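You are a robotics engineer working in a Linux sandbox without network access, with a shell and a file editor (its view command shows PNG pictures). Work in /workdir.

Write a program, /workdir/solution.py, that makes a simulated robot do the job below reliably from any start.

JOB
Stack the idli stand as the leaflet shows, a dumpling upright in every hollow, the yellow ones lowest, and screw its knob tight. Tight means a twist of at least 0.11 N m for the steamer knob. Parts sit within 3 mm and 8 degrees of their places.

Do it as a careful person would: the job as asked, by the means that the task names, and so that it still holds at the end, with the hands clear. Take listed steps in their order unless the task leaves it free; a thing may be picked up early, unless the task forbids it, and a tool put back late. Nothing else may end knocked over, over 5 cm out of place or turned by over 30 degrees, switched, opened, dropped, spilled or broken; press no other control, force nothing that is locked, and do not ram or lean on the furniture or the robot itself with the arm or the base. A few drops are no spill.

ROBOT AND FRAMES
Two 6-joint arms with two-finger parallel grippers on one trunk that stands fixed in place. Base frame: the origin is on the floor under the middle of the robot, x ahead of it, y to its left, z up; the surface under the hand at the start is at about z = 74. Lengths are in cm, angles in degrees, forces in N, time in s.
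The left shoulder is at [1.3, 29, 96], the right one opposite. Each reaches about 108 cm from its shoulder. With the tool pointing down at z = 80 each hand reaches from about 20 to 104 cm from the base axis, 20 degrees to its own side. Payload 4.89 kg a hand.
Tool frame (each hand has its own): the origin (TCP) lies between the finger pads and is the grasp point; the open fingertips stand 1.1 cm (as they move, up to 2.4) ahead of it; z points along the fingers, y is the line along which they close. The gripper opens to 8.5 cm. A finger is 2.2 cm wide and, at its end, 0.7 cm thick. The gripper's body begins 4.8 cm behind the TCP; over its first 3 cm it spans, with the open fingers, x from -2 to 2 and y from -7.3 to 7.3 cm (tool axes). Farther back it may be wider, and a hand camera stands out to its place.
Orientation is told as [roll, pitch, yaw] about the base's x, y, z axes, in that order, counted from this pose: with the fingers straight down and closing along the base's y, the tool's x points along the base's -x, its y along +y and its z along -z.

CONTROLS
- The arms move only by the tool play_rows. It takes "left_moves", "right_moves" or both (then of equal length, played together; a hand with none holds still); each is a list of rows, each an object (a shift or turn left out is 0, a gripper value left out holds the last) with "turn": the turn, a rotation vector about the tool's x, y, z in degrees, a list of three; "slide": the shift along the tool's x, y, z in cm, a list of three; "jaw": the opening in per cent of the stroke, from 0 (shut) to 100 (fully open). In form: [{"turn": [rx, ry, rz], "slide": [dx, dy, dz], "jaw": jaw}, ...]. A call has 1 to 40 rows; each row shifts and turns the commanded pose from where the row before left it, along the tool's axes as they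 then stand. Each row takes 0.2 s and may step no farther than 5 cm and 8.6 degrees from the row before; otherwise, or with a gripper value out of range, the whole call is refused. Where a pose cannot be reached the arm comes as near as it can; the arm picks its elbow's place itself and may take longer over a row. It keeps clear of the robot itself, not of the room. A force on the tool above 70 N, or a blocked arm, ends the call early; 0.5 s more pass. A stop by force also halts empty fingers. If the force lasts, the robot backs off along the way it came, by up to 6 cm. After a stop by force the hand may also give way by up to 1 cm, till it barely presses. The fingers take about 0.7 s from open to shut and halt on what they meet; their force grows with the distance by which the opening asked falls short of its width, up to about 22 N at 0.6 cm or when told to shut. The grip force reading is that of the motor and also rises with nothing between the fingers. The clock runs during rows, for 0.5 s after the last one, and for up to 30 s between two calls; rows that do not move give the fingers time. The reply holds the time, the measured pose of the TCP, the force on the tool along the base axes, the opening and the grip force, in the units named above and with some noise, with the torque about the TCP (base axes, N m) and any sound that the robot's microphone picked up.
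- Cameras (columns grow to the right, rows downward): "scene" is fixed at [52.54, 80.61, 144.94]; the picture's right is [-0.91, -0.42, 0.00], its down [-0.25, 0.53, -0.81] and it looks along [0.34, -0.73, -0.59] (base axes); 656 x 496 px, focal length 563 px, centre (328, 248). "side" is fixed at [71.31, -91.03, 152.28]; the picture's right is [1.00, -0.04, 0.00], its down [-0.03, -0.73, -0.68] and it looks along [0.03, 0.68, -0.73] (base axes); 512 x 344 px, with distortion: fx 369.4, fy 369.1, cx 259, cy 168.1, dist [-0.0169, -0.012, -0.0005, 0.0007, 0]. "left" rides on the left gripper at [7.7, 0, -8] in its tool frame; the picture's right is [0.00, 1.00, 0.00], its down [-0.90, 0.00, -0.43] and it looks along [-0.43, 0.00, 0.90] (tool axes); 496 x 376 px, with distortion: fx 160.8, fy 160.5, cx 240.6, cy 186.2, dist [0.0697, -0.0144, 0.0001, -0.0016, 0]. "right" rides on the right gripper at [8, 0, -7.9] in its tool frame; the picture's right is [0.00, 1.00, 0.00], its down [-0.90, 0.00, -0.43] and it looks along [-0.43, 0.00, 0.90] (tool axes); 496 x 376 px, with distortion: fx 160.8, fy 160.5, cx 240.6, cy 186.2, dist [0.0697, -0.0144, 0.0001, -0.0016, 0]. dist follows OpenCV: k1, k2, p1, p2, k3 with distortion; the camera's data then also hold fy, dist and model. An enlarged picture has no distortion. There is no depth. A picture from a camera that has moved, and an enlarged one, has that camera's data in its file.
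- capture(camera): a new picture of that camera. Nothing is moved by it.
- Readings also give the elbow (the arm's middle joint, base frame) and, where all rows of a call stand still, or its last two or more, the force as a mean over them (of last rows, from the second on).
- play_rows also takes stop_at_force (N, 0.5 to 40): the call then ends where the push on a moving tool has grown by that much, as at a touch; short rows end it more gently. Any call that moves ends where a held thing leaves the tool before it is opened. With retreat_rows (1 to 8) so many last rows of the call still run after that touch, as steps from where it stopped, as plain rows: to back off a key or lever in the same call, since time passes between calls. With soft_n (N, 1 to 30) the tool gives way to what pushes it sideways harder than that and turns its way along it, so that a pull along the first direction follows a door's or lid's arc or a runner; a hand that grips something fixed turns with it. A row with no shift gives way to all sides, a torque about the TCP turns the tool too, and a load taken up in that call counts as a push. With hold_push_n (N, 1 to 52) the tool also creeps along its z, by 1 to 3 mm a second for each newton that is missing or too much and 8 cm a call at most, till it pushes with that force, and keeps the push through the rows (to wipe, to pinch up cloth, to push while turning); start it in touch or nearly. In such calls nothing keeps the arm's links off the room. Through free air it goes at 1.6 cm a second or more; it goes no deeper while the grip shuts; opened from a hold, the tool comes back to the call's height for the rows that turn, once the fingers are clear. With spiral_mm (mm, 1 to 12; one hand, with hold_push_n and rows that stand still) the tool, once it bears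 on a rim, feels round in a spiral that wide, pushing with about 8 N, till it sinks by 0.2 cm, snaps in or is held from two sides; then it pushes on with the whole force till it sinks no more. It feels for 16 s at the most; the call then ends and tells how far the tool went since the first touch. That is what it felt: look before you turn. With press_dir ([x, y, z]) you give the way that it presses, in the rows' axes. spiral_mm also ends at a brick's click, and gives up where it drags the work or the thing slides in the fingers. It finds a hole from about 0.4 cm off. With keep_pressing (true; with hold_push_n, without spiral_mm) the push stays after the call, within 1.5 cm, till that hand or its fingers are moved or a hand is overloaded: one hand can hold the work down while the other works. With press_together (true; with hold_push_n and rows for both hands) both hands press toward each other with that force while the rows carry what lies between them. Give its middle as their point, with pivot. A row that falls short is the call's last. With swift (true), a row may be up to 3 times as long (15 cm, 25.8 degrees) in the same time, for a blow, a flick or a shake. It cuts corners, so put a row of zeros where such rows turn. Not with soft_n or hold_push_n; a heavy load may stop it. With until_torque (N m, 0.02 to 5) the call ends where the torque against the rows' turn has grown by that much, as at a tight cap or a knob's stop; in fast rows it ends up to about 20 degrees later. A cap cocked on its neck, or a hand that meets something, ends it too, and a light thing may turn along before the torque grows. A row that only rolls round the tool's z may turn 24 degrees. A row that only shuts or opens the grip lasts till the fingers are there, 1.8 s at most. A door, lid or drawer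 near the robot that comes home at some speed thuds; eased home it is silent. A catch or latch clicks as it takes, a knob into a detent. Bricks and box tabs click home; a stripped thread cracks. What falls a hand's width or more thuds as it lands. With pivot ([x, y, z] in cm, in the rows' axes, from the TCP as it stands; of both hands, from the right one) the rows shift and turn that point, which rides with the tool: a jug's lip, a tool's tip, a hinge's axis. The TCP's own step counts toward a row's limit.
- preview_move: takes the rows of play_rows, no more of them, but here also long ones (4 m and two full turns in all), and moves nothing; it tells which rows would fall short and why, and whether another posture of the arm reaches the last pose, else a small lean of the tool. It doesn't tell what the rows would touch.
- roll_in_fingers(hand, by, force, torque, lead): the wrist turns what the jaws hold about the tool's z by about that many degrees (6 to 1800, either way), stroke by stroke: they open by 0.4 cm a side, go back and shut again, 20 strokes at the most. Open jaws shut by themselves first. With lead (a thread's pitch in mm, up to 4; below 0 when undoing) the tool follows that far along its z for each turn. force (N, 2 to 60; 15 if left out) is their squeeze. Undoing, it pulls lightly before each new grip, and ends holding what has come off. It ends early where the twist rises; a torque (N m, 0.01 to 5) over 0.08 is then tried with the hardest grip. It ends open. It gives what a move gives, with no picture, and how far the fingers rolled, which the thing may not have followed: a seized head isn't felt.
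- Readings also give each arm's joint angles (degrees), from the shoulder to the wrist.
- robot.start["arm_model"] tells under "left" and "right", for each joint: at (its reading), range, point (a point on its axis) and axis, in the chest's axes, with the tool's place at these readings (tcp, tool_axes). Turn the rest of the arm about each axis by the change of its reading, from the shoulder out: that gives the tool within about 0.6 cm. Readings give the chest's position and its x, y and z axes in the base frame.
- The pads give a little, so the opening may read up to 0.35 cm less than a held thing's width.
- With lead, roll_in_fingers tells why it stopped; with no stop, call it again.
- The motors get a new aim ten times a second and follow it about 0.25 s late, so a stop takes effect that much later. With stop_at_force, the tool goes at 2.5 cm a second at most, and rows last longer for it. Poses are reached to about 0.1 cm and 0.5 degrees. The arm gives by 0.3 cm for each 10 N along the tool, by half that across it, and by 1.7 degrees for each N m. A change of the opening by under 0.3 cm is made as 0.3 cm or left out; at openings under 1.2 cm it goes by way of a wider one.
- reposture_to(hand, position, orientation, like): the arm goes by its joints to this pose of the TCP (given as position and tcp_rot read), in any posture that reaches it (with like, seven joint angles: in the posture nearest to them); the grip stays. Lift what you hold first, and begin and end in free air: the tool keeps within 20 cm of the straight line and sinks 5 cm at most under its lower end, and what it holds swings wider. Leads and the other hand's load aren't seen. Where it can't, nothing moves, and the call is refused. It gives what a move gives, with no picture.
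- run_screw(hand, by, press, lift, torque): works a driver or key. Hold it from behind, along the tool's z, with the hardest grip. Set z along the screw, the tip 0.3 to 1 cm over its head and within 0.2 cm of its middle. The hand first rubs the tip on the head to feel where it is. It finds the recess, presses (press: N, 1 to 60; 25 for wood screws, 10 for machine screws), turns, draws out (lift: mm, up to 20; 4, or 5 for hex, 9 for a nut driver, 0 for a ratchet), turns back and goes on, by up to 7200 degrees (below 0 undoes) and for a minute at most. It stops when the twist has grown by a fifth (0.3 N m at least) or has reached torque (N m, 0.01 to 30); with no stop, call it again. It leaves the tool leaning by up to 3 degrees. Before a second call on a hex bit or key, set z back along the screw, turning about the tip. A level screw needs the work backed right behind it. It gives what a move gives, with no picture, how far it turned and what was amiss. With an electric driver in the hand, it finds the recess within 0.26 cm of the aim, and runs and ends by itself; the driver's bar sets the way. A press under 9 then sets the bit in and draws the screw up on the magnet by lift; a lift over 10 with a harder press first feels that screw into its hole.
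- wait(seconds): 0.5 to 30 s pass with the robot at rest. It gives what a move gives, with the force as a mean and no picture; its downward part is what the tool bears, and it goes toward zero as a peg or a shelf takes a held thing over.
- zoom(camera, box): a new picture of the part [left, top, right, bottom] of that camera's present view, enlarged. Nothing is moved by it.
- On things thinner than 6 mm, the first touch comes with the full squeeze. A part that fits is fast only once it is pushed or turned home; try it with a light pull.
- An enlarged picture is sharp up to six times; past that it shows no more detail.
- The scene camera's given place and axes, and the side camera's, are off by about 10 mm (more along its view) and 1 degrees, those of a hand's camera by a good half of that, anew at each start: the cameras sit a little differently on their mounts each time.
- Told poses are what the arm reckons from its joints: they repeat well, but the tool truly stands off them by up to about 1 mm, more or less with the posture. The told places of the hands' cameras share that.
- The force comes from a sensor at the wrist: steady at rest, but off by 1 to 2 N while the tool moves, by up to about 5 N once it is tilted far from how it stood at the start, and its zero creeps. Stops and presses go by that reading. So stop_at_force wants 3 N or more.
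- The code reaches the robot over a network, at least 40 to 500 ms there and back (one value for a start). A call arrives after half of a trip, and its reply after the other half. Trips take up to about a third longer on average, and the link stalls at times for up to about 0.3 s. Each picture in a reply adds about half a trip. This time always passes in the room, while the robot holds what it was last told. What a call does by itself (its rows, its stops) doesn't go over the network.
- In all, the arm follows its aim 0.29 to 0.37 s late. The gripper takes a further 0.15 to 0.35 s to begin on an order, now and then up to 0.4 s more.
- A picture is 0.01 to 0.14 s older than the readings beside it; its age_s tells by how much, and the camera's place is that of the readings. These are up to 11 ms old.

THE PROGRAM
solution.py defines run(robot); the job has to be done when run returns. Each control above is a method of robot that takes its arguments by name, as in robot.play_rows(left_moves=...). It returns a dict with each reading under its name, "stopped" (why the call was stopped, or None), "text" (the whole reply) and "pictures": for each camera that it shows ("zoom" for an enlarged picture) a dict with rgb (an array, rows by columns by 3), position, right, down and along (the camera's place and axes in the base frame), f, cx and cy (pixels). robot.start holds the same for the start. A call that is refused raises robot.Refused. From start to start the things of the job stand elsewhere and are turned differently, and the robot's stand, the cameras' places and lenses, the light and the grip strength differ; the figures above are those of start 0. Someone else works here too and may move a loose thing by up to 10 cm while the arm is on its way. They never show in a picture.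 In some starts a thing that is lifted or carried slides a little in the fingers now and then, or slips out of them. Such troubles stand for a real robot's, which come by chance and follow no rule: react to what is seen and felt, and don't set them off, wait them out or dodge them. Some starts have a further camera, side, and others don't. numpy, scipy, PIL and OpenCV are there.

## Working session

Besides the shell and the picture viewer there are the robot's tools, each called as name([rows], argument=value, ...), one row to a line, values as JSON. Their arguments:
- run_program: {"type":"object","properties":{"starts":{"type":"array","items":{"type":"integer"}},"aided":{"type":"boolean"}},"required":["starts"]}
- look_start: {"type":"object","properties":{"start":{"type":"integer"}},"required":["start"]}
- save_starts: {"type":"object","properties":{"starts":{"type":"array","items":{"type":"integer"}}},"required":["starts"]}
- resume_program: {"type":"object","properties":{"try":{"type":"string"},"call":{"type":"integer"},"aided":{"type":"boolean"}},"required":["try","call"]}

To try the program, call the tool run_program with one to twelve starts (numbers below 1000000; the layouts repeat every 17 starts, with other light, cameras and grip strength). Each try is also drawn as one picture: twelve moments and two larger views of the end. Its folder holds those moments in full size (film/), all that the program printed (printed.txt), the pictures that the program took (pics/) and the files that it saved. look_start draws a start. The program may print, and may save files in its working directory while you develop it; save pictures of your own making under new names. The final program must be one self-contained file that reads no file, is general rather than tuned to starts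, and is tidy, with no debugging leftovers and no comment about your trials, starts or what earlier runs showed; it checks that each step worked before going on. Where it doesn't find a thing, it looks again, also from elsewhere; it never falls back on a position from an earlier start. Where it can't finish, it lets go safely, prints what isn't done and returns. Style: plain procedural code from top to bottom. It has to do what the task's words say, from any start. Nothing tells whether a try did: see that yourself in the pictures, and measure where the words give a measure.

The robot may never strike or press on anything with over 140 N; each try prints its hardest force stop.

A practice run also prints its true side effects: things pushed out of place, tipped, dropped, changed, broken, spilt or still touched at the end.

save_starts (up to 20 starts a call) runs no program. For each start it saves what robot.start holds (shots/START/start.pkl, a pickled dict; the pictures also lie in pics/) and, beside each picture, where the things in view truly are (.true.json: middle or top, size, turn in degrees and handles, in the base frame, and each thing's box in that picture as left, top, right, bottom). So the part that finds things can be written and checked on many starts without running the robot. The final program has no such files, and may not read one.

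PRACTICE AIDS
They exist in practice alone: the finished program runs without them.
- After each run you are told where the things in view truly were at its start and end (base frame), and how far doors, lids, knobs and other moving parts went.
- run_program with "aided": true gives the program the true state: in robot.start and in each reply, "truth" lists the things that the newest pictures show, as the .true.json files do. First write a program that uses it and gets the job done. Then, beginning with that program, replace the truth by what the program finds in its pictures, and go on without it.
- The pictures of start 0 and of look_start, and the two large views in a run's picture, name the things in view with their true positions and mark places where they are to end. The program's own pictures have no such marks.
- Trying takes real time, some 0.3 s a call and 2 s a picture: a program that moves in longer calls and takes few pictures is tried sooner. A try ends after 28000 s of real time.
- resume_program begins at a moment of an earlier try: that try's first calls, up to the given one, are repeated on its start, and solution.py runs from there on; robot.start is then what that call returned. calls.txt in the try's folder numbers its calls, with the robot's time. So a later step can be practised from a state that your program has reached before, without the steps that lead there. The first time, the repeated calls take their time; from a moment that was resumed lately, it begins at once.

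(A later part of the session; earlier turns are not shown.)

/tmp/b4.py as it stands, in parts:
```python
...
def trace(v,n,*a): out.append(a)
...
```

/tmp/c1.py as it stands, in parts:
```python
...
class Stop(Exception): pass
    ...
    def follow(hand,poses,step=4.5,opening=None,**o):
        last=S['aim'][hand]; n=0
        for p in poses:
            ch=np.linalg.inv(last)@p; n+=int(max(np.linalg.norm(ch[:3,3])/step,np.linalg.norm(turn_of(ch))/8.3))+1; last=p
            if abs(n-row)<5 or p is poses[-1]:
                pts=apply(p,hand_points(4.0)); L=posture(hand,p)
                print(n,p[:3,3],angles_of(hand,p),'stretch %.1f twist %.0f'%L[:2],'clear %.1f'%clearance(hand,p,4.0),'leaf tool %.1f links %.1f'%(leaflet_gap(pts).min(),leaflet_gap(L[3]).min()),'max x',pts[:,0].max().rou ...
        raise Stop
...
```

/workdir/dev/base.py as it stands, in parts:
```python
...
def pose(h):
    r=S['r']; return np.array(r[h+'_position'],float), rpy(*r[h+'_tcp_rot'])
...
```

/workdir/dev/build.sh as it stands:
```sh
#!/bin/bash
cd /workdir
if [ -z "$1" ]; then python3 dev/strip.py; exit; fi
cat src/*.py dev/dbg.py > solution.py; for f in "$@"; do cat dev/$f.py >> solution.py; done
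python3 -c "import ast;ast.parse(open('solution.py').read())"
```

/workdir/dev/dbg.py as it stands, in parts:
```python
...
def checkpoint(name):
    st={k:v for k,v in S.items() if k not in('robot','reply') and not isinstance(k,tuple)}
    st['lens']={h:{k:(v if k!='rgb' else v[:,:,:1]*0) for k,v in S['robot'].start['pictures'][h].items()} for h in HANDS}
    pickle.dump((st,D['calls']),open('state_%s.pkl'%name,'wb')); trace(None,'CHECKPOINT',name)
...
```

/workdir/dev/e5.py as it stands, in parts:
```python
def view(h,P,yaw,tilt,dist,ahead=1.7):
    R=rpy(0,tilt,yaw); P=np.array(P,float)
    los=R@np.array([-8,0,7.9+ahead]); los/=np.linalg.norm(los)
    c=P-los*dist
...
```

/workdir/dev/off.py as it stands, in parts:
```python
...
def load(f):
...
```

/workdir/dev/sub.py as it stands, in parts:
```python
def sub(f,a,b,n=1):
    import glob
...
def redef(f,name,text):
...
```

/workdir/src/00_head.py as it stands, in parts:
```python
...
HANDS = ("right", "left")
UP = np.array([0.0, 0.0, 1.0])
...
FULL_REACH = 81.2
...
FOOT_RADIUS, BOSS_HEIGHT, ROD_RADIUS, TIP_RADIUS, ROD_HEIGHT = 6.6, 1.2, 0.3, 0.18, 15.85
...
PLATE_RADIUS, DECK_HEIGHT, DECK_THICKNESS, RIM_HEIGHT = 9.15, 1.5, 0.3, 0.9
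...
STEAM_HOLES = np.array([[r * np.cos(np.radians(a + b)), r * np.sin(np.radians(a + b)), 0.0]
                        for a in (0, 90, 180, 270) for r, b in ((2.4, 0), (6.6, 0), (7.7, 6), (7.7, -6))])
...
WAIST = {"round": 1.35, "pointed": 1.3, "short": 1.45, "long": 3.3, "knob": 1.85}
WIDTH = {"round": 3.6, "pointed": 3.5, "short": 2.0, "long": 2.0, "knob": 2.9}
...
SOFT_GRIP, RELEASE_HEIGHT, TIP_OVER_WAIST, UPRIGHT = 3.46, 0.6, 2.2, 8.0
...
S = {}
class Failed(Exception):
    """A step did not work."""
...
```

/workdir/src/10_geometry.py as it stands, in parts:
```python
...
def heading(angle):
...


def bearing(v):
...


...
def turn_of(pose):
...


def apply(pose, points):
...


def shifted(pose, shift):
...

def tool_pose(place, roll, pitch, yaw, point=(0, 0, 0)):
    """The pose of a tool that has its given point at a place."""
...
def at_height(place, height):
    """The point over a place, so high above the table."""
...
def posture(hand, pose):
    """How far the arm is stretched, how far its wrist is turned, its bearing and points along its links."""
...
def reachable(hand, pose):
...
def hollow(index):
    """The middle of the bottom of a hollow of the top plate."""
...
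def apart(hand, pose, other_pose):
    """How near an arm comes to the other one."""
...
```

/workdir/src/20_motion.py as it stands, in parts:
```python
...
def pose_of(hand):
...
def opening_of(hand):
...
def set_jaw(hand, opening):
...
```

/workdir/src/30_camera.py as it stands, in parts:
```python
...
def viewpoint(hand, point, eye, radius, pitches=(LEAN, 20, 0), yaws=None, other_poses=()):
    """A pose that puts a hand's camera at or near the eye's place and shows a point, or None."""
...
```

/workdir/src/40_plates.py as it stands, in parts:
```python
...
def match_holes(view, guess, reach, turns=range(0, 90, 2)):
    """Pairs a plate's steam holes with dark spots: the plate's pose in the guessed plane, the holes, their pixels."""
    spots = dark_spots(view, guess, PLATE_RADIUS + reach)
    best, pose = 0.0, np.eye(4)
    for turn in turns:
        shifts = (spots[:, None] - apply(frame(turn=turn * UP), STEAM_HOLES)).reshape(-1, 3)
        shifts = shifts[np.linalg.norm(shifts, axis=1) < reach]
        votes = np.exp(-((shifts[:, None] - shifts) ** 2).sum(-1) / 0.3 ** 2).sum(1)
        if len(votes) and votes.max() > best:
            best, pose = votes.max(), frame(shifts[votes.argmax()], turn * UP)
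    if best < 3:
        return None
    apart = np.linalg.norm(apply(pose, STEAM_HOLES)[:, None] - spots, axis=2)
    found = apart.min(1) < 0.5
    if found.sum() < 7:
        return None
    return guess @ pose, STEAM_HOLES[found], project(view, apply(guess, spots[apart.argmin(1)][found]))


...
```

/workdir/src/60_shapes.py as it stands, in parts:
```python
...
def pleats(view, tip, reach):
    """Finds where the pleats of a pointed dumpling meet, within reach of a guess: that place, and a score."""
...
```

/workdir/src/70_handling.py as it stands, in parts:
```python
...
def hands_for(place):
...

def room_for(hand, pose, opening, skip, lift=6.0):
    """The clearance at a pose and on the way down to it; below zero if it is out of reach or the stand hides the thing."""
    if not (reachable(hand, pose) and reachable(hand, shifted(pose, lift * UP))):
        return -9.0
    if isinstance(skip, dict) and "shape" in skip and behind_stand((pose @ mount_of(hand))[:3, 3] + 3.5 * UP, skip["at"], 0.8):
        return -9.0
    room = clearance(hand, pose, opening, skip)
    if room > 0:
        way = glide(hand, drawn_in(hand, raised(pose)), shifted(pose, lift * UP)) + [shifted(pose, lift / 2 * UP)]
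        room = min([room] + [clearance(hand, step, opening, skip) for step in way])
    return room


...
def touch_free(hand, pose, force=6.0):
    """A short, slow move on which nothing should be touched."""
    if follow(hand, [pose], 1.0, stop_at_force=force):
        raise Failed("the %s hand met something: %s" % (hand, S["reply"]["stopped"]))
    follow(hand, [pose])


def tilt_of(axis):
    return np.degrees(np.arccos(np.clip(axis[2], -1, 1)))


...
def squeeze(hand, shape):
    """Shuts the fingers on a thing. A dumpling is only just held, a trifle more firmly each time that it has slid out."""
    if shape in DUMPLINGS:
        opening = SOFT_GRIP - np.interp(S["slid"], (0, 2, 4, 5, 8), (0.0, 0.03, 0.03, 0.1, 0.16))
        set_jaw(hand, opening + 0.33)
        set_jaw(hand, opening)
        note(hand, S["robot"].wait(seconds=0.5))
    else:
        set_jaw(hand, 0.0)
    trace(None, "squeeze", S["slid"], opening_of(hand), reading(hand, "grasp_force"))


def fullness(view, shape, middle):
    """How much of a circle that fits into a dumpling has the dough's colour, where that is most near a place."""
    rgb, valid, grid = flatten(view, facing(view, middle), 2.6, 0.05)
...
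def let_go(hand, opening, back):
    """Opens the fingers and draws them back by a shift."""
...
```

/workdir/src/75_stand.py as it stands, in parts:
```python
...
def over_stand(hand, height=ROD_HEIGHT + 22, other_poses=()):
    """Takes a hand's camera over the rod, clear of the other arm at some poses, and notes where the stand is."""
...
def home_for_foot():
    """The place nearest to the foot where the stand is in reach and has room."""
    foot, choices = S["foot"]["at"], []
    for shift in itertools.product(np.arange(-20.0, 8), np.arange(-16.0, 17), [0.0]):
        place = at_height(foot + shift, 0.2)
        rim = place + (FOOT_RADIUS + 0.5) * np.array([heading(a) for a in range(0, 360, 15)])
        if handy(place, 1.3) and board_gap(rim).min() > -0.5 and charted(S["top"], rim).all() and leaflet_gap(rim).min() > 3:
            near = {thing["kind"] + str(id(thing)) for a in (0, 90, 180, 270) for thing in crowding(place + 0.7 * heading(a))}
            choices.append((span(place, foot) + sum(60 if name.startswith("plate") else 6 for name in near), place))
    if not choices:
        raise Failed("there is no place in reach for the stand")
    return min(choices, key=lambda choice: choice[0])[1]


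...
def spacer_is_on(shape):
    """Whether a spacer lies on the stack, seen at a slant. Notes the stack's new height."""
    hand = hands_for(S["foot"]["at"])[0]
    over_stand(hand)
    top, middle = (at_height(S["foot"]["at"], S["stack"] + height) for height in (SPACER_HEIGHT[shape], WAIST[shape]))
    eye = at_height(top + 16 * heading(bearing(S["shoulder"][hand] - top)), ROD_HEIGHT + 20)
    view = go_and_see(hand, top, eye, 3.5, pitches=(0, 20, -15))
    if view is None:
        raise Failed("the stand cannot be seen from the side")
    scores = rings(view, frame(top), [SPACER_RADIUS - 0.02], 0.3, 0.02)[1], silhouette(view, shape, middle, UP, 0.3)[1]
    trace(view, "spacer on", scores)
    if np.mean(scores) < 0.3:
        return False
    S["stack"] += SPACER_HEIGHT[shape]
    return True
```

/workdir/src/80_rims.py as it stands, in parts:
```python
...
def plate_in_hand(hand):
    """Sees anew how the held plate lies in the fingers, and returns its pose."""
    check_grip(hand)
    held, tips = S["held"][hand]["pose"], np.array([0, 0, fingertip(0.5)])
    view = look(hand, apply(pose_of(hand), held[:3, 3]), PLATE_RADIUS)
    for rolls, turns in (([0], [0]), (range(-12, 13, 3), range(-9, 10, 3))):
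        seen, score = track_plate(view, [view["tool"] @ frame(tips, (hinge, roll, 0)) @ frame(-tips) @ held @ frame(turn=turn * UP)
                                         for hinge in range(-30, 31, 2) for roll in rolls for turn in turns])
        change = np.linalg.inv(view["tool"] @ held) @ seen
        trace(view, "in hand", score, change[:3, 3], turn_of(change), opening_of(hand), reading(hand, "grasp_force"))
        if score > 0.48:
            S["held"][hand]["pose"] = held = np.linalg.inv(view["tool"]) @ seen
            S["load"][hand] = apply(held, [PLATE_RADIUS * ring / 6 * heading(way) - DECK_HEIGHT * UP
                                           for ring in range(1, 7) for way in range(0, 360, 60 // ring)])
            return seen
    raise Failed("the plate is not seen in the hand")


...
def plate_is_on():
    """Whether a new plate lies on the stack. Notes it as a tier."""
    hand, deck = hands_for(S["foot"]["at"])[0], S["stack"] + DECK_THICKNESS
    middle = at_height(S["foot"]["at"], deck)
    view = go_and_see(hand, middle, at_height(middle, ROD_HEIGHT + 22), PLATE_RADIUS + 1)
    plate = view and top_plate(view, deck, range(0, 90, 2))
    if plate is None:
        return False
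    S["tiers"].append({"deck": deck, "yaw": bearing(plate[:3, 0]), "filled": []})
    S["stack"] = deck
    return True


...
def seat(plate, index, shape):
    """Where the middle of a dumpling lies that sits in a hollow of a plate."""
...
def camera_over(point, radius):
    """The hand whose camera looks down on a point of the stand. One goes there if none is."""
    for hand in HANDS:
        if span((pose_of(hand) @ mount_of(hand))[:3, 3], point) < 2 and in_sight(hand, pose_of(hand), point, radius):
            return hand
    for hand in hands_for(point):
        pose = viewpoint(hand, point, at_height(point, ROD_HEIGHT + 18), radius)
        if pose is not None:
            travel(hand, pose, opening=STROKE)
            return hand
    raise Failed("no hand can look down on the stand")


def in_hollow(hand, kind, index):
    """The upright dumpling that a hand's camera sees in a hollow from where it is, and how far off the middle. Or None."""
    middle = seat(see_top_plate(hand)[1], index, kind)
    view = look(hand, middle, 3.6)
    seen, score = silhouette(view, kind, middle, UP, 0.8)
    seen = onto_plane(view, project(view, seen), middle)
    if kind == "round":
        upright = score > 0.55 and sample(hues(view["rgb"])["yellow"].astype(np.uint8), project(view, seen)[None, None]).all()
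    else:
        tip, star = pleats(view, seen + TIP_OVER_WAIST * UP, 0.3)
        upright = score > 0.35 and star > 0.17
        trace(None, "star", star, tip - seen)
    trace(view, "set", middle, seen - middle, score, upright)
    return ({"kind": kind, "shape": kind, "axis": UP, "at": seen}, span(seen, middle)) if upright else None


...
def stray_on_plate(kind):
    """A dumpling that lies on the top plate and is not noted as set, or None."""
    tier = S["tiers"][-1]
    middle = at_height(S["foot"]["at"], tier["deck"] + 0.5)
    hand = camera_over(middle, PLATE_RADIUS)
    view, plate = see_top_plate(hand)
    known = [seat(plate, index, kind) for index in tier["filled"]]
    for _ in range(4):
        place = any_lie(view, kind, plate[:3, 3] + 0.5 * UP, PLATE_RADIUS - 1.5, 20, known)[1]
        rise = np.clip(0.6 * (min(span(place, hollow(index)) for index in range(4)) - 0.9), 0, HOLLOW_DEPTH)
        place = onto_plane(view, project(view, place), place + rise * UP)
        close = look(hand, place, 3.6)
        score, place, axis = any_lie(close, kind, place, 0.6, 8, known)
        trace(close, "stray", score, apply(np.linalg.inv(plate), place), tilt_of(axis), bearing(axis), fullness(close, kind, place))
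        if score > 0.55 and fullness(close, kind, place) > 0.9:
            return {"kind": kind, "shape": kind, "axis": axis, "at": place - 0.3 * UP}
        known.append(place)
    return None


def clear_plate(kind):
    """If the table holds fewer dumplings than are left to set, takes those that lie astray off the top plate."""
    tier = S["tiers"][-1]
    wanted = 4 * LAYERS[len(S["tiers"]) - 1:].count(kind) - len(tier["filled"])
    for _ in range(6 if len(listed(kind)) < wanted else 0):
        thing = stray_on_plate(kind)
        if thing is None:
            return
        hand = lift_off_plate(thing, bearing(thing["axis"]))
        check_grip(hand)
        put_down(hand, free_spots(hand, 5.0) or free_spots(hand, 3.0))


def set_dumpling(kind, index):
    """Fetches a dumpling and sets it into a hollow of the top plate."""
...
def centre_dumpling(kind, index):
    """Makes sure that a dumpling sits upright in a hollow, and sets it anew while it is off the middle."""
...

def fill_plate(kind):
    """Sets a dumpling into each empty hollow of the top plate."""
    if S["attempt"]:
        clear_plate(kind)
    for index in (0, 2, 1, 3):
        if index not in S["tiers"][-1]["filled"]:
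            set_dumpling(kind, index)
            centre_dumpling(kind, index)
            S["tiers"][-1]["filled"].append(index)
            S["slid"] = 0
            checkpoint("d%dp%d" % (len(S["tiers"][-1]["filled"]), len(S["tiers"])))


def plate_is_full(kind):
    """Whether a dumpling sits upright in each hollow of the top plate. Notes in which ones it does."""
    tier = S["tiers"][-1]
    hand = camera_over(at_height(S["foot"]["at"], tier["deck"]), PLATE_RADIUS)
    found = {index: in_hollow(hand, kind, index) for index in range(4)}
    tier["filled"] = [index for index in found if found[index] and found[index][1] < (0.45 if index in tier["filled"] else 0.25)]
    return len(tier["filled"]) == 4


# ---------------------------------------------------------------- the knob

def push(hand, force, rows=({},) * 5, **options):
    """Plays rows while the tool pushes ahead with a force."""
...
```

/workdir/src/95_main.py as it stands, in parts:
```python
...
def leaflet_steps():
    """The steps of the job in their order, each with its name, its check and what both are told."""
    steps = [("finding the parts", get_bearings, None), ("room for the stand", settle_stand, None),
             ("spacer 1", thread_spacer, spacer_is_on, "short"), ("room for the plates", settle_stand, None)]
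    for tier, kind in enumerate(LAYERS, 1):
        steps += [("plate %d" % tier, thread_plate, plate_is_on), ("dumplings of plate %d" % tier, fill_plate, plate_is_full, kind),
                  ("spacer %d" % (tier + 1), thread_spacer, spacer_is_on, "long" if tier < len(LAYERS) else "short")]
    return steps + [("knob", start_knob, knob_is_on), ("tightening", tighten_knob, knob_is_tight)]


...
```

```bash
cd /workdir; cat > /tmp/p6.py <<'E'
exec(open('/workdir/dev/sub.py').read())
sub('80','''    hand = hands_for(S["foot"]["at"])[0]
    over_stand(hand)
    middle = at_height(S["foot"]["at"], S["stack"] + 0.4 + WAIST["knob"])
''','''    hand = min(HANDS, key=lambda hand: knob_stretch(hand, S["foot"]["at"]))
    over_stand(hand)
    middle = at_height(S["foot"]["at"], S["stack"] + 0.4 + WAIST["knob"])
''')
sub('80','''        set_jaw(hand, 0.0)
        push(hand, 12)
''','''        set_jaw(hand, 0.0)
        if abs(opening_of(hand) - WIDTH["knob"]) > 0.5:
            let_go(hand, WIDTH["knob"] + 1.7, 4 * UP)
            raise Failed("the fingers missed the knob")
        push(hand, 12)
''')
redef('75','handy','''
def knob_stretch(hand, place):
    """How far an arm has to stretch to hold the knob over a stand at a place."""
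    return posture(hand, tool_pose(at_height(place, ROD_HEIGHT + 5), 0, 0, 0))[0]


def handy(place, margin=0.8):
    """Whether one hand reaches the knob, and both reach the plates, on a stand at a place."""
    rims = [knob_stretch(hand, place + PLATE_RADIUS * heading(bearing(S["shoulder"][hand] - place))) + 1 for hand in HANDS]
    return max(min(knob_stretch(hand, place) for hand in HANDS), *rims) < FULL_REACH - margin
''')
sub('75','handy(place, 1.3)','handy(place, 1.6)')
sub('70','''    follow(hand, [pose])


def tilt_of''','''    follow(hand, [pose])
    if np.linalg.norm(pose_of(hand)[:3, 3] - pose[:3, 3]) > 0.6:
        raise Failed("the %s hand does not get to its place" % hand)


def tilt_of''')
sub('80','''viewpoint(hand, point, at_height(point, ROD_HEIGHT + 18), radius)''','''viewpoint(hand, point, at_height(point, ROD_HEIGHT + 13 + 1.5 * radius), radius)''')
sub('80','''    known = [seat(plate, index, kind) for index in tier["filled"]]''','''    known = [seat(plate, index, kind) for index in tier["filled"] + tier["askew"]]''')
sub('80','''- len(tier["filled"])
''','''- len(tier["filled"] + tier["askew"])
''')
sub('80','"filled": []}','"filled": [], "askew": []}')
redef('80','fill_plate','''
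def fill_plate(kind):
    """Centres the dumplings that sit askew in the top plate, and sets one into each empty hollow."""
    tier = S["tiers"][-1]
    if S["attempt"]:
        clear_plate(kind)
    for index in sorted((0, 2, 1, 3), key=lambda index: index not in tier["askew"]):
        if index not in tier["filled"]:
            if index not in tier["askew"]:
                set_dumpling(kind, index)
            centre_dumpling(kind, index)
            tier["filled"].append(index)
            S["slid"] = 0
            checkpoint("d%dp%d" % (len(tier["filled"]), len(S["tiers"])))
''')
redef('80','plate_is_full','''
def plate_is_full(kind):
    """Whether a dumpling sits upright in the middle of each hollow of the top plate. Notes where one does or sits askew."""
    tier, filled, askew = S["tiers"][-1], [], []
    for index in (3, 0, 1, 2):
        found = in_hollow(camera_over(hollow(index), 3.6), kind, index)
        if found is not None:
            (filled if found[1] < (0.35 if index in tier["filled"] else 0.25) else askew).append(index)
    tier.update(filled=filled, askew=askew)
    return len(filled) == 4
''')
sub('80','tip, star = pleats(view, seen + TIP_OVER_WAIST * UP, 0.3)','star = pleats(view, seen + TIP_OVER_WAIST * UP, 0.3)[1]')
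sub('80','trace(None, "star", star, tip - seen)','trace(None, "star", star)')
sub('80','''        change = np.linalg.inv(view["tool"] @ held) @ seen
        trace(view, "in hand", score, change[:3, 3], turn_of(change),''','''        trace(view, "in hand", score, turn_of(np.linalg.inv(view["tool"] @ held) @ seen),''')
sub('80','tier, filled, askew = S["tiers"][-1], [], []','tier, middling, askew = S["tiers"][-1], [], []')
sub('80','(filled if found[1]','(middling if found[1]')
sub('80','''    tier.update(filled=filled, askew=askew)
    return len(filled) == 4''','''    tier.update(filled=middling, askew=askew)
    return len(middling) == 4''')
sub('80','middling','centred',0)
sub('40','''    apart = np.linalg.norm(apply(pose, STEAM_HOLES)[:, None] - spots, axis=2)
    found = apart.min(1) < 0.5''','''    away = np.linalg.norm(apply(pose, STEAM_HOLES)[:, None] - spots, axis=2)
    found = away.min(1) < 0.5''')
sub('40','spots[apart.argmin(1)]','spots[away.argmin(1)]')
sub('70','def room_for(hand, pose, opening, skip, lift=6.0):','def room_for(hand, pose, opening, skip):')
sub('70','reachable(hand, shifted(pose, lift * UP))','reachable(hand, shifted(pose, 6 * UP))')
sub('70','shifted(pose, lift * UP)) + [shifted(pose, lift / 2 * UP)]','shifted(pose, 6 * UP)) + [shifted(pose, 3 * UP)]')
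E
python3 /tmp/p6.py; dev/build.sh; cat > /tmp/t5.py <<'E'
exec(open('/workdir/dev/off.py').read())
seen={}
for f in glob.glob('/workdir/shots/*/pics/*scene.true.json')+glob.glob('/workdir/shots/*/*scene.true.json'):
    st=int(f.split('/')[3]); T=json.load(open(f)); T=T if isinstance(T,list) else T.get('things',T)
    t=[t for t in T if 'foot' in t['name']]
    if t: seen.setdefault(st%17,np.array(t[0].get('centre',t[0].get('middle'))))
for k in sorted(seen):
    p=seen[k]; m=next((m for m in np.arange(20,-20,-0.1) if handy(p,m)),None); print(k,p,'%.1f'%m,end=' | ')
E
python3 /tmp/t5.py
```

```text
unused top: []
unused in take_stock ['old']
2091 lines; long: [653, 1028, 1151, 1205, 1315, 1363, 1415, 1451, 1500, 1666, 1844, 1956, 2074]
0 [86.6 -7.2 81.9] 0.8 | 1 [88.2 -2.8 81.9] -1.9 | 2 [83.4  7.8 81.9] 3.9 | 3 [91.9 -3.8 81.9] -5.1 | 4 [75.6 -2.1 81.9] 9.5 | 5 [ 73.9 -13.6  81.9] 12.3 | 6 [ 96.7 -11.8  81.9] -7.9 | 7 [73.5 -3.5 81.9] 11.8 | 8 [81.9 -1.8 81.9] 3.6 | 9 [ 72.4 -12.2  81.9] 14.2 | 10 [76.6 -7.  81.9] 10.0 | 11 [ 94.5 -24.6  81.9] -10.3 | 12 [85.1 -7.8 81.9] 2.3 | 13 [84.4  4.5 81.9] 2.1 | 14 [82.  -3.  81.9] 3.9 | 15 [83.2 -9.3 81.9] 4.4 | 16 [83.7  1.5 81.9] 1.9 | 
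```

```bash
cd /workdir; ls; ls dev src; wc -l src/*; cat dev/build.sh; cat dev/sum.sh
```

```text
dev
pics
runs
shots
solution.py
src
start0
tools
dev:
ba.py
base.py
build.sh
cal.pkl
dbg.py
e1.py
e2.py
e3.py
e4.py
e5.py
full.py
g1.py
g2.py
g3.py
g4.py
g5.py
g6.py
g7.py
g8.py
k1.py
k2.py
k3.py
k4.py
mk.sh
mkcal.py
off.py
ol.py
r1.py
r2.py
r3.py
s1.py
s2.py
show.py
strip.py
sub.py
sum.sh
t1.py
t2.py
t3.py
t4.py

src:
00_head.py
10_geometry.py
20_motion.py
30_camera.py
40_plates.py
50_survey.py
60_shapes.py
70_handling.py
75_stand.py
80_rims.py
95_main.py
    67 src/00_head.py
   210 src/10_geometry.py
   101 src/20_motion.py
   116 src/30_camera.py
   175 src/40_plates.py
   208 src/50_survey.py
   154 src/60_shapes.py
   399 src/70_handling.py
   175 src/75_stand.py
   460 src/80_rims.py
    65 src/95_main.py
  2130 total
#!/bin/bash
cd /workdir
if [ -z "$1" ]; then python3 dev/strip.py; exit; fi
cat src/*.py dev/dbg.py > solution.py; for f in "$@"; do cat dev/$f.py >> solution.py; done
python3 -c "import ast;ast.parse(open('solution.py').read())"
#!/bin/bash
# usage: sum.sh RUNPREFIX
for d in /workdir/runs/$1_*; do echo "== $(basename $d) last: $(grep CHECKPOINT $d/log.txt | tail -1 | cut -d' ' -f2,3,5)"; grep FAILED $d/log.txt | cut -c1-170 | sed 's/FAILED //'; done
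```

```bash
cd /workdir; cat src/00_head.py src/10_geometry.py src/20_motion.py
```

```text
"""Stacks the idli stand: spacers, plates and dumplings in the leaflet's order, then the knob.

Lengths are in cm and angles in degrees. A pose is a 4 x 4 matrix in the base frame.
"""
import itertools

import cv2
import numpy as np
from scipy import ndimage
from scipy.optimize import least_squares
from scipy.spatial.transform import Rotation

HANDS = ("right", "left")
UP = np.array([0.0, 0.0, 1.0])

# The arms.
UPPER_ARM, FOREARM, WRIST_SIDE, WRIST_LINK, TOOL_LENGTH = 42.5, 39.2, 13.4, 10.0, 24.2
FULL_REACH = 81.2
WRIST_TURN = 168.0
STROKE = 8.5
FINGERS_DOWN = np.diag([-1.0, 1.0, -1.0, 1.0])

# The parts.
FOOT_RADIUS, BOSS_HEIGHT, ROD_RADIUS, TIP_RADIUS, ROD_HEIGHT = 6.6, 1.2, 0.3, 0.18, 15.85
SPACER_RADIUS, BORE_RADIUS = 1.0, 0.35
SPACER_HEIGHT = {"short": 2.0, "long": 4.4}
PLATE_RADIUS, DECK_HEIGHT, DECK_THICKNESS, RIM_HEIGHT = 9.15, 1.5, 0.3, 0.9
HOLLOW_OFFSET, HOLLOW_RADIUS, HOLLOW_DEPTH = 5.2, 3.1, 1.2
STEAM_HOLES = np.array([[r * np.cos(np.radians(a + b)), r * np.sin(np.radians(a + b)), 0.0]
                        for a in (0, 90, 180, 270) for r, b in ((2.4, 0), (6.6, 0), (7.7, 6), (7.7, -6))])
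BOARD_HEIGHT, LEAFLET_HEIGHT, LEAFLET_SLOPE = 1.0, 32.0, 0.25
PROFILES = {"round": [[(0, 0), (1.04, 0), (1.55, 0.39), (1.8, 1.09), (1.75, 1.79), (1.4, 2.5), (0.79, 2.91), (0, 3.03)]],
            "pointed": [[(0, 0), (1.1, 0), (1.54, 0.42), (1.74, 1.14), (1.59, 1.95), (0.27, 3.52), (0, 3.69)]],
            "short": [[(0, 0), (1.0, 0), (1.0, 2.0), (0, 2.0)]],
            "long": [[(0, 0), (1.0, 0), (1.0, 4.4), (0, 4.4)]],
            "knob": [[(0, 0), (0.88, 0), (0.88, 1.4), (0, 1.4)],
                     [(0, 0.8), (0.88, 0.8), (1.46, 1.39), (1.46, 2.29), (1.19, 2.63), (0, 2.63)]]}

# How high above its base each small thing is gripped, how wide it is there, and where that point lies in the tool.
WAIST = {"round": 1.35, "pointed": 1.3, "short": 1.45, "long": 3.3, "knob": 1.85}
WIDTH = {"round": 3.6, "pointed": 3.5, "short": 2.0, "long": 2.0, "knob": 2.9}
GRIP_POINT = {"round": (-0.4, 0, 1.45), "pointed": (-0.45, 0, 1.5), "short": (0, 0, 1.7), "long": (0, 0, 1.4),
              "knob": (0, 0, 1.7)}
RESTING = {"short": (0, 90), "long": (0, 90), "knob": (0, 67, 90, 180)}
DUMPLINGS = ("round", "pointed")
NAMES = {"round": "yellow dumpling", "pointed": "white dumpling", "short": "short spacer", "long": "long spacer", "knob": "knob",
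         "plate": "plate"}
LAYERS = ("round", "pointed", "pointed")
SOFT_GRIP, RELEASE_HEIGHT, TIP_OVER_WAIST, UPRIGHT = 3.46, 0.6, 2.2, 8.0
FINAL_TWIST, LEAD = 0.2, 1.0

# With the tool leaning this far, its camera looks straight down on what the fingers hold.
LEAN = 40.0
PITCHES = np.arange(-45, 51, 5)
RIM_LEAN, RIM_GRIP_HEIGHT = 25.0, 0.3
TRAVEL_HEIGHT = 23.0
CELL = 0.25

S = {}


class Failed(Exception):
    """A step did not work."""


# A picture that shows nothing of what was looked for may also leave a fit without data.
TROUBLES = (Failed, ValueError, IndexError, cv2.error)


# ---------------------------------------------------------------- geometry

def unit(v):
    return v / np.linalg.norm(v, axis=-1, keepdims=True)


def wrap(angle, period=360.0):
    return (angle + period / 2) % period - period / 2


def heading(angle):
    return np.array([np.cos(np.radians(angle)), np.sin(np.radians(angle)), 0.0])


def bearing(v):
    return np.degrees(np.arctan2(v[1], v[0]))


def span(a, b):
    """The level distance between two points."""
    return np.hypot(a[0] - b[0], a[1] - b[1])


def frame(place=(0, 0, 0), turn=(0, 0, 0)):
    """The pose at a place, turned by a rotation vector."""
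    pose = np.eye(4)
    pose[:3, :3] = Rotation.from_rotvec(np.radians(turn)).as_matrix()
    pose[:3, 3] = place
    return pose


def turn_of(pose):
    return np.degrees(Rotation.from_matrix(pose[:3, :3]).as_rotvec())


def apply(pose, points):
    return np.asarray(points, float) @ pose[:3, :3].T + pose[:3, 3]


def shifted(pose, shift):
    moved = pose.copy()
    moved[:3, 3] += shift
    return moved


def tool_pose(place, roll, pitch, yaw, point=(0, 0, 0)):
    """The pose of a tool that has its given point at a place."""
    pose = np.eye(4)
    pose[:3, :3] = Rotation.from_euler("xyz", [roll, pitch, yaw], degrees=True).as_matrix()
    pose = pose @ FINGERS_DOWN
    pose[:3, 3] = np.asarray(place, float) - pose[:3, :3] @ np.asarray(point, float)
    return pose


def at_height(place, height):
    """The point over a place, so high above the table."""
    return np.array([place[0], place[1], S["table"] + height])


# ---------------------------------------------------------------- reach and clearance

def posture(hand, pose):
    """How far the arm is stretched, how far its wrist is turned, its bearing and points along its links."""
    side = 1.0 if hand == "right" else -1.0
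    shoulder = S["shoulder"][hand]
    wrist = pose[:3, 3] - TOOL_LENGTH * pose[:3, 2]
    way = bearing(wrist - shoulder) - side * np.degrees(np.arcsin(min(1.0, WRIST_SIDE / span(wrist, shoulder))))
    ahead, across = heading(way), heading(way + 90)
    link = unit(np.cross(pose[:3, 2], across))
    bend = wrist - WRIST_LINK * link
    end = bend - side * WRIST_SIDE * across
    stretch = np.linalg.norm(end - shoulder)
    twist = np.degrees(np.arctan2(np.cross(link, pose[:3, 0]) @ pose[:3, 2], -link @ pose[:3, 0]))
    rise = np.arctan2(end[2] - shoulder[2], (end - shoulder) @ ahead) + np.arccos(np.clip(
        (UPPER_ARM ** 2 + stretch ** 2 - FOREARM ** 2) / (2 * UPPER_ARM * stretch), -1, 1))
    elbow = shoulder + UPPER_ARM * (np.cos(rise) * ahead + np.sin(rise) * UP)
    links = np.vstack([np.linspace(pose[:3, 3] - 17 * pose[:3, 2], wrist, 3), np.linspace(wrist, bend, 3),
                       np.linspace(bend, end, 4), np.linspace(end, elbow, 10)])
    return stretch, twist, way, links


def reachable(hand, pose):
    stretch, twist, _, _ = posture(hand, pose)
    return 25 < stretch < FULL_REACH and abs(twist) < WRIST_TURN


def angles_of(hand, pose):
    """Roll, pitch and yaw of a pose, the yaw counted the way that the wrist has to turn."""
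    angles = Rotation.from_matrix((pose @ FINGERS_DOWN)[:3, :3]).as_euler("xyz", degrees=True)
    _, twist, way, _ = posture(hand, pose)
    angles[2] = way + twist + wrap(angles[2] - way - twist)
    return angles


def fingertip(opening):
    """How far the fingertips stand ahead of the TCP."""
    return np.sqrt(5.715 ** 2 - (opening / 2 - 0.55) ** 2) - 3.295


def hand_boxes(opening):
    """Boxes round the fingers, the body and the camera, as ranges along the tool's axes."""
    tip, pad = fingertip(opening), opening / 2
    finger = [((-1.1, 1.1), (pad, pad + 0.7), (tip - 3.8, tip)),
              ((-0.9, 0.9), (pad, pad + 1.3), (tip - 4.6, tip - 0.7)),
              ((-1.8, 1.8), (pad - 0.3, pad + 3.0), (-5.0, tip - 4.0))]
    other = [(x, (-y[1], -y[0]), z) for x, y, z in finger]
    width = 6.5 + 0.1 * opening
    return finger + other + [((-2.0, 2.0), (-width, width), (-10.0, -4.8)), ((-4.0, 4.0), (-4.3, 4.3), (-17.0, -10.0)),
                             ((-5.8, -3.2), (-1.7, 1.7), (-12.9, -8.4)), ((3.8, 10.3), (-1.7, 1.7), (-13.0, -8.5))]


def hand_points(opening):
    key = ("hand", round(opening, 1))
    if key not in S:
        points = []
        for box in hand_boxes(opening):
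            grid = np.stack(np.meshgrid(*[np.linspace(a, b, int((b - a) / 1.1) + 2) for a, b in box]), -1).reshape(-1, 3)
            points.append(grid[((grid == grid.min(0)) | (grid == grid.max(0))).any(1)])
        S[key] = np.vstack(points)
    return S[key]


def outline_of(thing):
    """Upright cylinders round a thing, as (x, y, radius, height)."""
    x, y = thing["at"][:2]
    if thing["kind"] == "plate":
        return [(x, y, PLATE_RADIUS, DECK_HEIGHT + RIM_HEIGHT)]
    if thing["kind"] != "foot":
        return [(x, y, 1.9 if thing["kind"] in DUMPLINGS else 1.5, 5.4)]
    return [(x, y, FOOT_RADIUS, BOSS_HEIGHT), (x, y, SPACER_RADIUS, S["stack"]), (x, y, ROD_RADIUS, ROD_HEIGHT)]


def obstacles(skip):
    """Upright cylinders (x, y, radius, z of the top) round the things on the table and on the stand.

    Skip is a thing, or "rod" for work along the rod, or "hollow" for work in the top plate's hollows.
    """
    cylinders = [(0.0, 0.0, 0.0, 0.0)] + [part for thing in S["things"] if thing is not skip
                                          for part in outline_of(thing)[:1 if skip == "rod" else None]]
    if S["tiers"]:
        deck = S["tiers"][-1]["deck"]
        cylinders.append((*S["foot"]["at"][:2], PLATE_RADIUS, deck + (-2.5 if skip == "hollow" else RIM_HEIGHT)))
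        for index in S["tiers"][-1]["filled"]:
            cylinders += [(*hollow(index)[:2], 1.8, deck + 1.2), (*hollow(index)[:2], 1.0, deck + 2.4)]
    return np.array(cylinders) + [0, 0, 0, S["table"]]


def hollow(index):
    """The middle of the bottom of a hollow of the top plate."""
    tier = S["tiers"][-1]
    return at_height(S["foot"]["at"], tier["deck"] - HOLLOW_DEPTH) + HOLLOW_OFFSET * heading(tier["yaw"] + 45 + 90 * index)


def outside(out, over):
    """The distance from a body, given the distances from its side and its top."""
    return np.where((out > 0) & (over > 0), np.hypot(out, over), np.maximum(out, over))


def leaflet_gap(points):
    if "leaflet" not in S:
        return np.full(len(points), np.inf)
    front, right, left = S["leaflet"]
    height = points[:, 2] - S["table"]
    beside = np.maximum(right - points[:, 1], points[:, 1] - left)
    return outside(outside(front + LEAFLET_SLOPE * height - points[:, 0], beside), height - LEAFLET_HEIGHT)


def board_gap(points):
    if "board" not in S:
        return np.full(len(points), np.inf)
    pose, half = S["board"]
    local = apply(np.linalg.inv(pose), points)
    return outside((np.abs(local[:, :2]) - half).max(1), local[:, 2])


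def gaps(points, skip=None):
    """The distance of each point from the nearest thing."""
    cylinders = obstacles(skip)
    out = np.hypot(points[:, None, 0] - cylinders[:, 0], points[:, None, 1] - cylinders[:, 1]) - cylinders[:, 2]
    return np.minimum(outside(out, points[:, None, 2] - cylinders[:, 3]).min(1), leaflet_gap(points))


def rod_gap(pose, opening):
    """How near the hand comes to the rod."""
    ends = [at_height(S["foot"]["at"], height) for height in (BOSS_HEIGHT, ROD_HEIGHT)]
    rod, boxes = apply(np.linalg.inv(pose), np.linspace(*ends, 40))[:, None], np.array(hand_boxes(opening))
    beyond = np.maximum(boxes[..., 0] - rod, rod - boxes[..., 1])
    return (np.linalg.norm(np.maximum(beyond, 0), axis=-1) + np.minimum(beyond.max(-1), 0)).min() - ROD_RADIUS


def clearance(hand, pose, opening, skip=None):
    """How near the hand and the arm come to the things on the table. The fingertips may come near the table."""
    local, links = hand_points(opening), posture(hand, pose)[3]
    points = apply(pose, local)
    ground = np.minimum(points[:, 2] - S["table"], board_gap(points)) + np.where(local[:, 2] > -1.5, 0.6, -0.2)
    rod = np.inf if "foot" not in S or skip is S["foot"] or skip == "rod" else rod_gap(pose, opening) - 0.3
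    return min(gaps(points, skip).min(), ground.min(), rod, gaps(links, skip).min() - 6.5, links[:, 2].min() - S["table"] - 7.5)


def apart(hand, pose, other_pose):
    """How near an arm comes to the other one."""
    mine, other = (np.vstack([posture(h, p)[3], apply(p, [(0, 0, -2), (0, 0, -9), (5, 0, -10)])])
                   for h, p in ((hand, pose), (other_hand(hand), other_pose)))
    return np.linalg.norm(mine[:, None] - other, axis=2).min() - 13.0


def other_hand(hand):
    return HANDS[1 - HANDS.index(hand)]


# ---------------------------------------------------------------- motion

def reading(hand, name):
    return np.array(S["reply"][hand + "_" + name], float)


def pose_of(hand):
    return tool_pose(reading(hand, "position"), *reading(hand, "tcp_rot"))


def opening_of(hand):
    return float(reading(hand, "opening"))


def note(hand, reply):
    """Keeps a reply, and where it leaves the hand. True if the call was stopped."""
    S["reply"] = reply
    drift(hand)
    S["aim"][hand] = pose_of(hand)
    return bool(reply["stopped"])


def follow(hand, poses, step=4.5, opening=None, **options):
    """Moves the tool through poses, in rows of at most the given step. True if it was stopped on the way."""
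    rows, last = [], S["aim"][hand]
    for pose in poses:
        change = np.linalg.inv(last) @ pose
        turn = turn_of(change)
        count = int(max(np.linalg.norm(change[:3, 3]) / step, np.linalg.norm(turn) / 8.3)) + 1
        for i in range(count):
            slide = frame(turn=-turn * i / count)[:3, :3] @ change[:3, 3] / count
            rows.append({"slide": slide.tolist(), "turn": (turn / count).tolist()})
        last = pose
    if opening is not None:
        rows[0]["jaw"] = 100 * opening / STROKE
    if not options:
        rows.append({})
    for first in range(0, len(rows), 40):
        for row in rows[first:first + 40]:
            S["aim"][hand] = S["aim"][hand] @ frame(row.get("slide", (0, 0, 0)), row.get("turn", (0, 0, 0)))
        if note(hand, S["robot"].play_rows(**{hand + "_moves": rows[first:first + 40]}, **options)):
            return True
    return False


def move(hand, poses, step=4.5, opening=None):
    """A move through free air."""
    if follow(hand, poses, step, opening):
        raise Failed("the %s hand was %s" % (hand, S["reply"]["stopped"]))


def set_jaw(hand, opening):
    note(hand, S["robot"].play_rows(**{hand + "_moves": [{"jaw": 100 * opening / STROKE}, {}]}))


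def raised(pose):
    """A pose brought up to where the hand passes over everything."""
    return shifted(pose, UP * max(0.0, S["table"] + TRAVEL_HEIGHT - pose[2, 3]))


def drawn_in(hand, pose):
    """A pose drawn toward the shoulder till it is in reach and clear of the leaflet."""
    for _ in range(80):
        stretch, _, _, links = posture(hand, pose)
        points = apply(pose, np.vstack([hand_points(STROKE), S["load"][hand]]))
        gap = min(leaflet_gap(links).min() - 7.0, leaflet_gap(points).min() - 1.0)
        if stretch < FULL_REACH and gap > 0:
            break
        pose = shifted(pose, 0.5 * heading(bearing(S["shoulder"][hand] - pose[:3, 3])))
    return pose


def glide(hand, start, goal, step=4.0):
    """Poses from one pose to another that turn the wrist the way it can go and stay in reach."""
    first, last = angles_of(hand, start), angles_of(hand, goal)
    count = int(max(np.linalg.norm(goal[:3, 3] - start[:3, 3]) / step, np.linalg.norm(last - first) / (1.9 * step))) + 1
    return [drawn_in(hand, tool_pose(start[:3, 3] + (goal[:3, 3] - start[:3, 3]) * i / count,
                                     *(first + (last - first) * i / count))) for i in range(1, count)] + [goal]


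def route(hand, goal, step=4.0):
    """Poses that lead up, across and down to a goal."""
    start = S["aim"][hand]
    stops = [start, drawn_in(hand, raised(start)), drawn_in(hand, raised(goal)), goal]
    return [pose for a, b in zip(stops, stops[1:]) if not np.allclose(a, b) for pose in glide(hand, a, b, step)] or [goal]


def park(hand):
    """Takes a hand out of the other's way."""
    place = at_height(S["shoulder"][hand] + [42, 12 if hand == "left" else -12, 0], TRAVEL_HEIGHT + 5)
    if span(place, S["aim"][hand][:3, 3]) > 1:
        move(hand, route(hand, tool_pose(place, 0, 0, np.clip(angles_of(hand, S["aim"][hand])[2], -120, 120))))


def travel(hand, goal, step=4.0, opening=None, beside=False):
    """Goes to a pose over the things. The other hand makes room, unless this one is to work beside it."""
    if not beside:
        park(other_hand(hand))
    move(hand, route(hand, goal, step), step + 0.5, opening)
```

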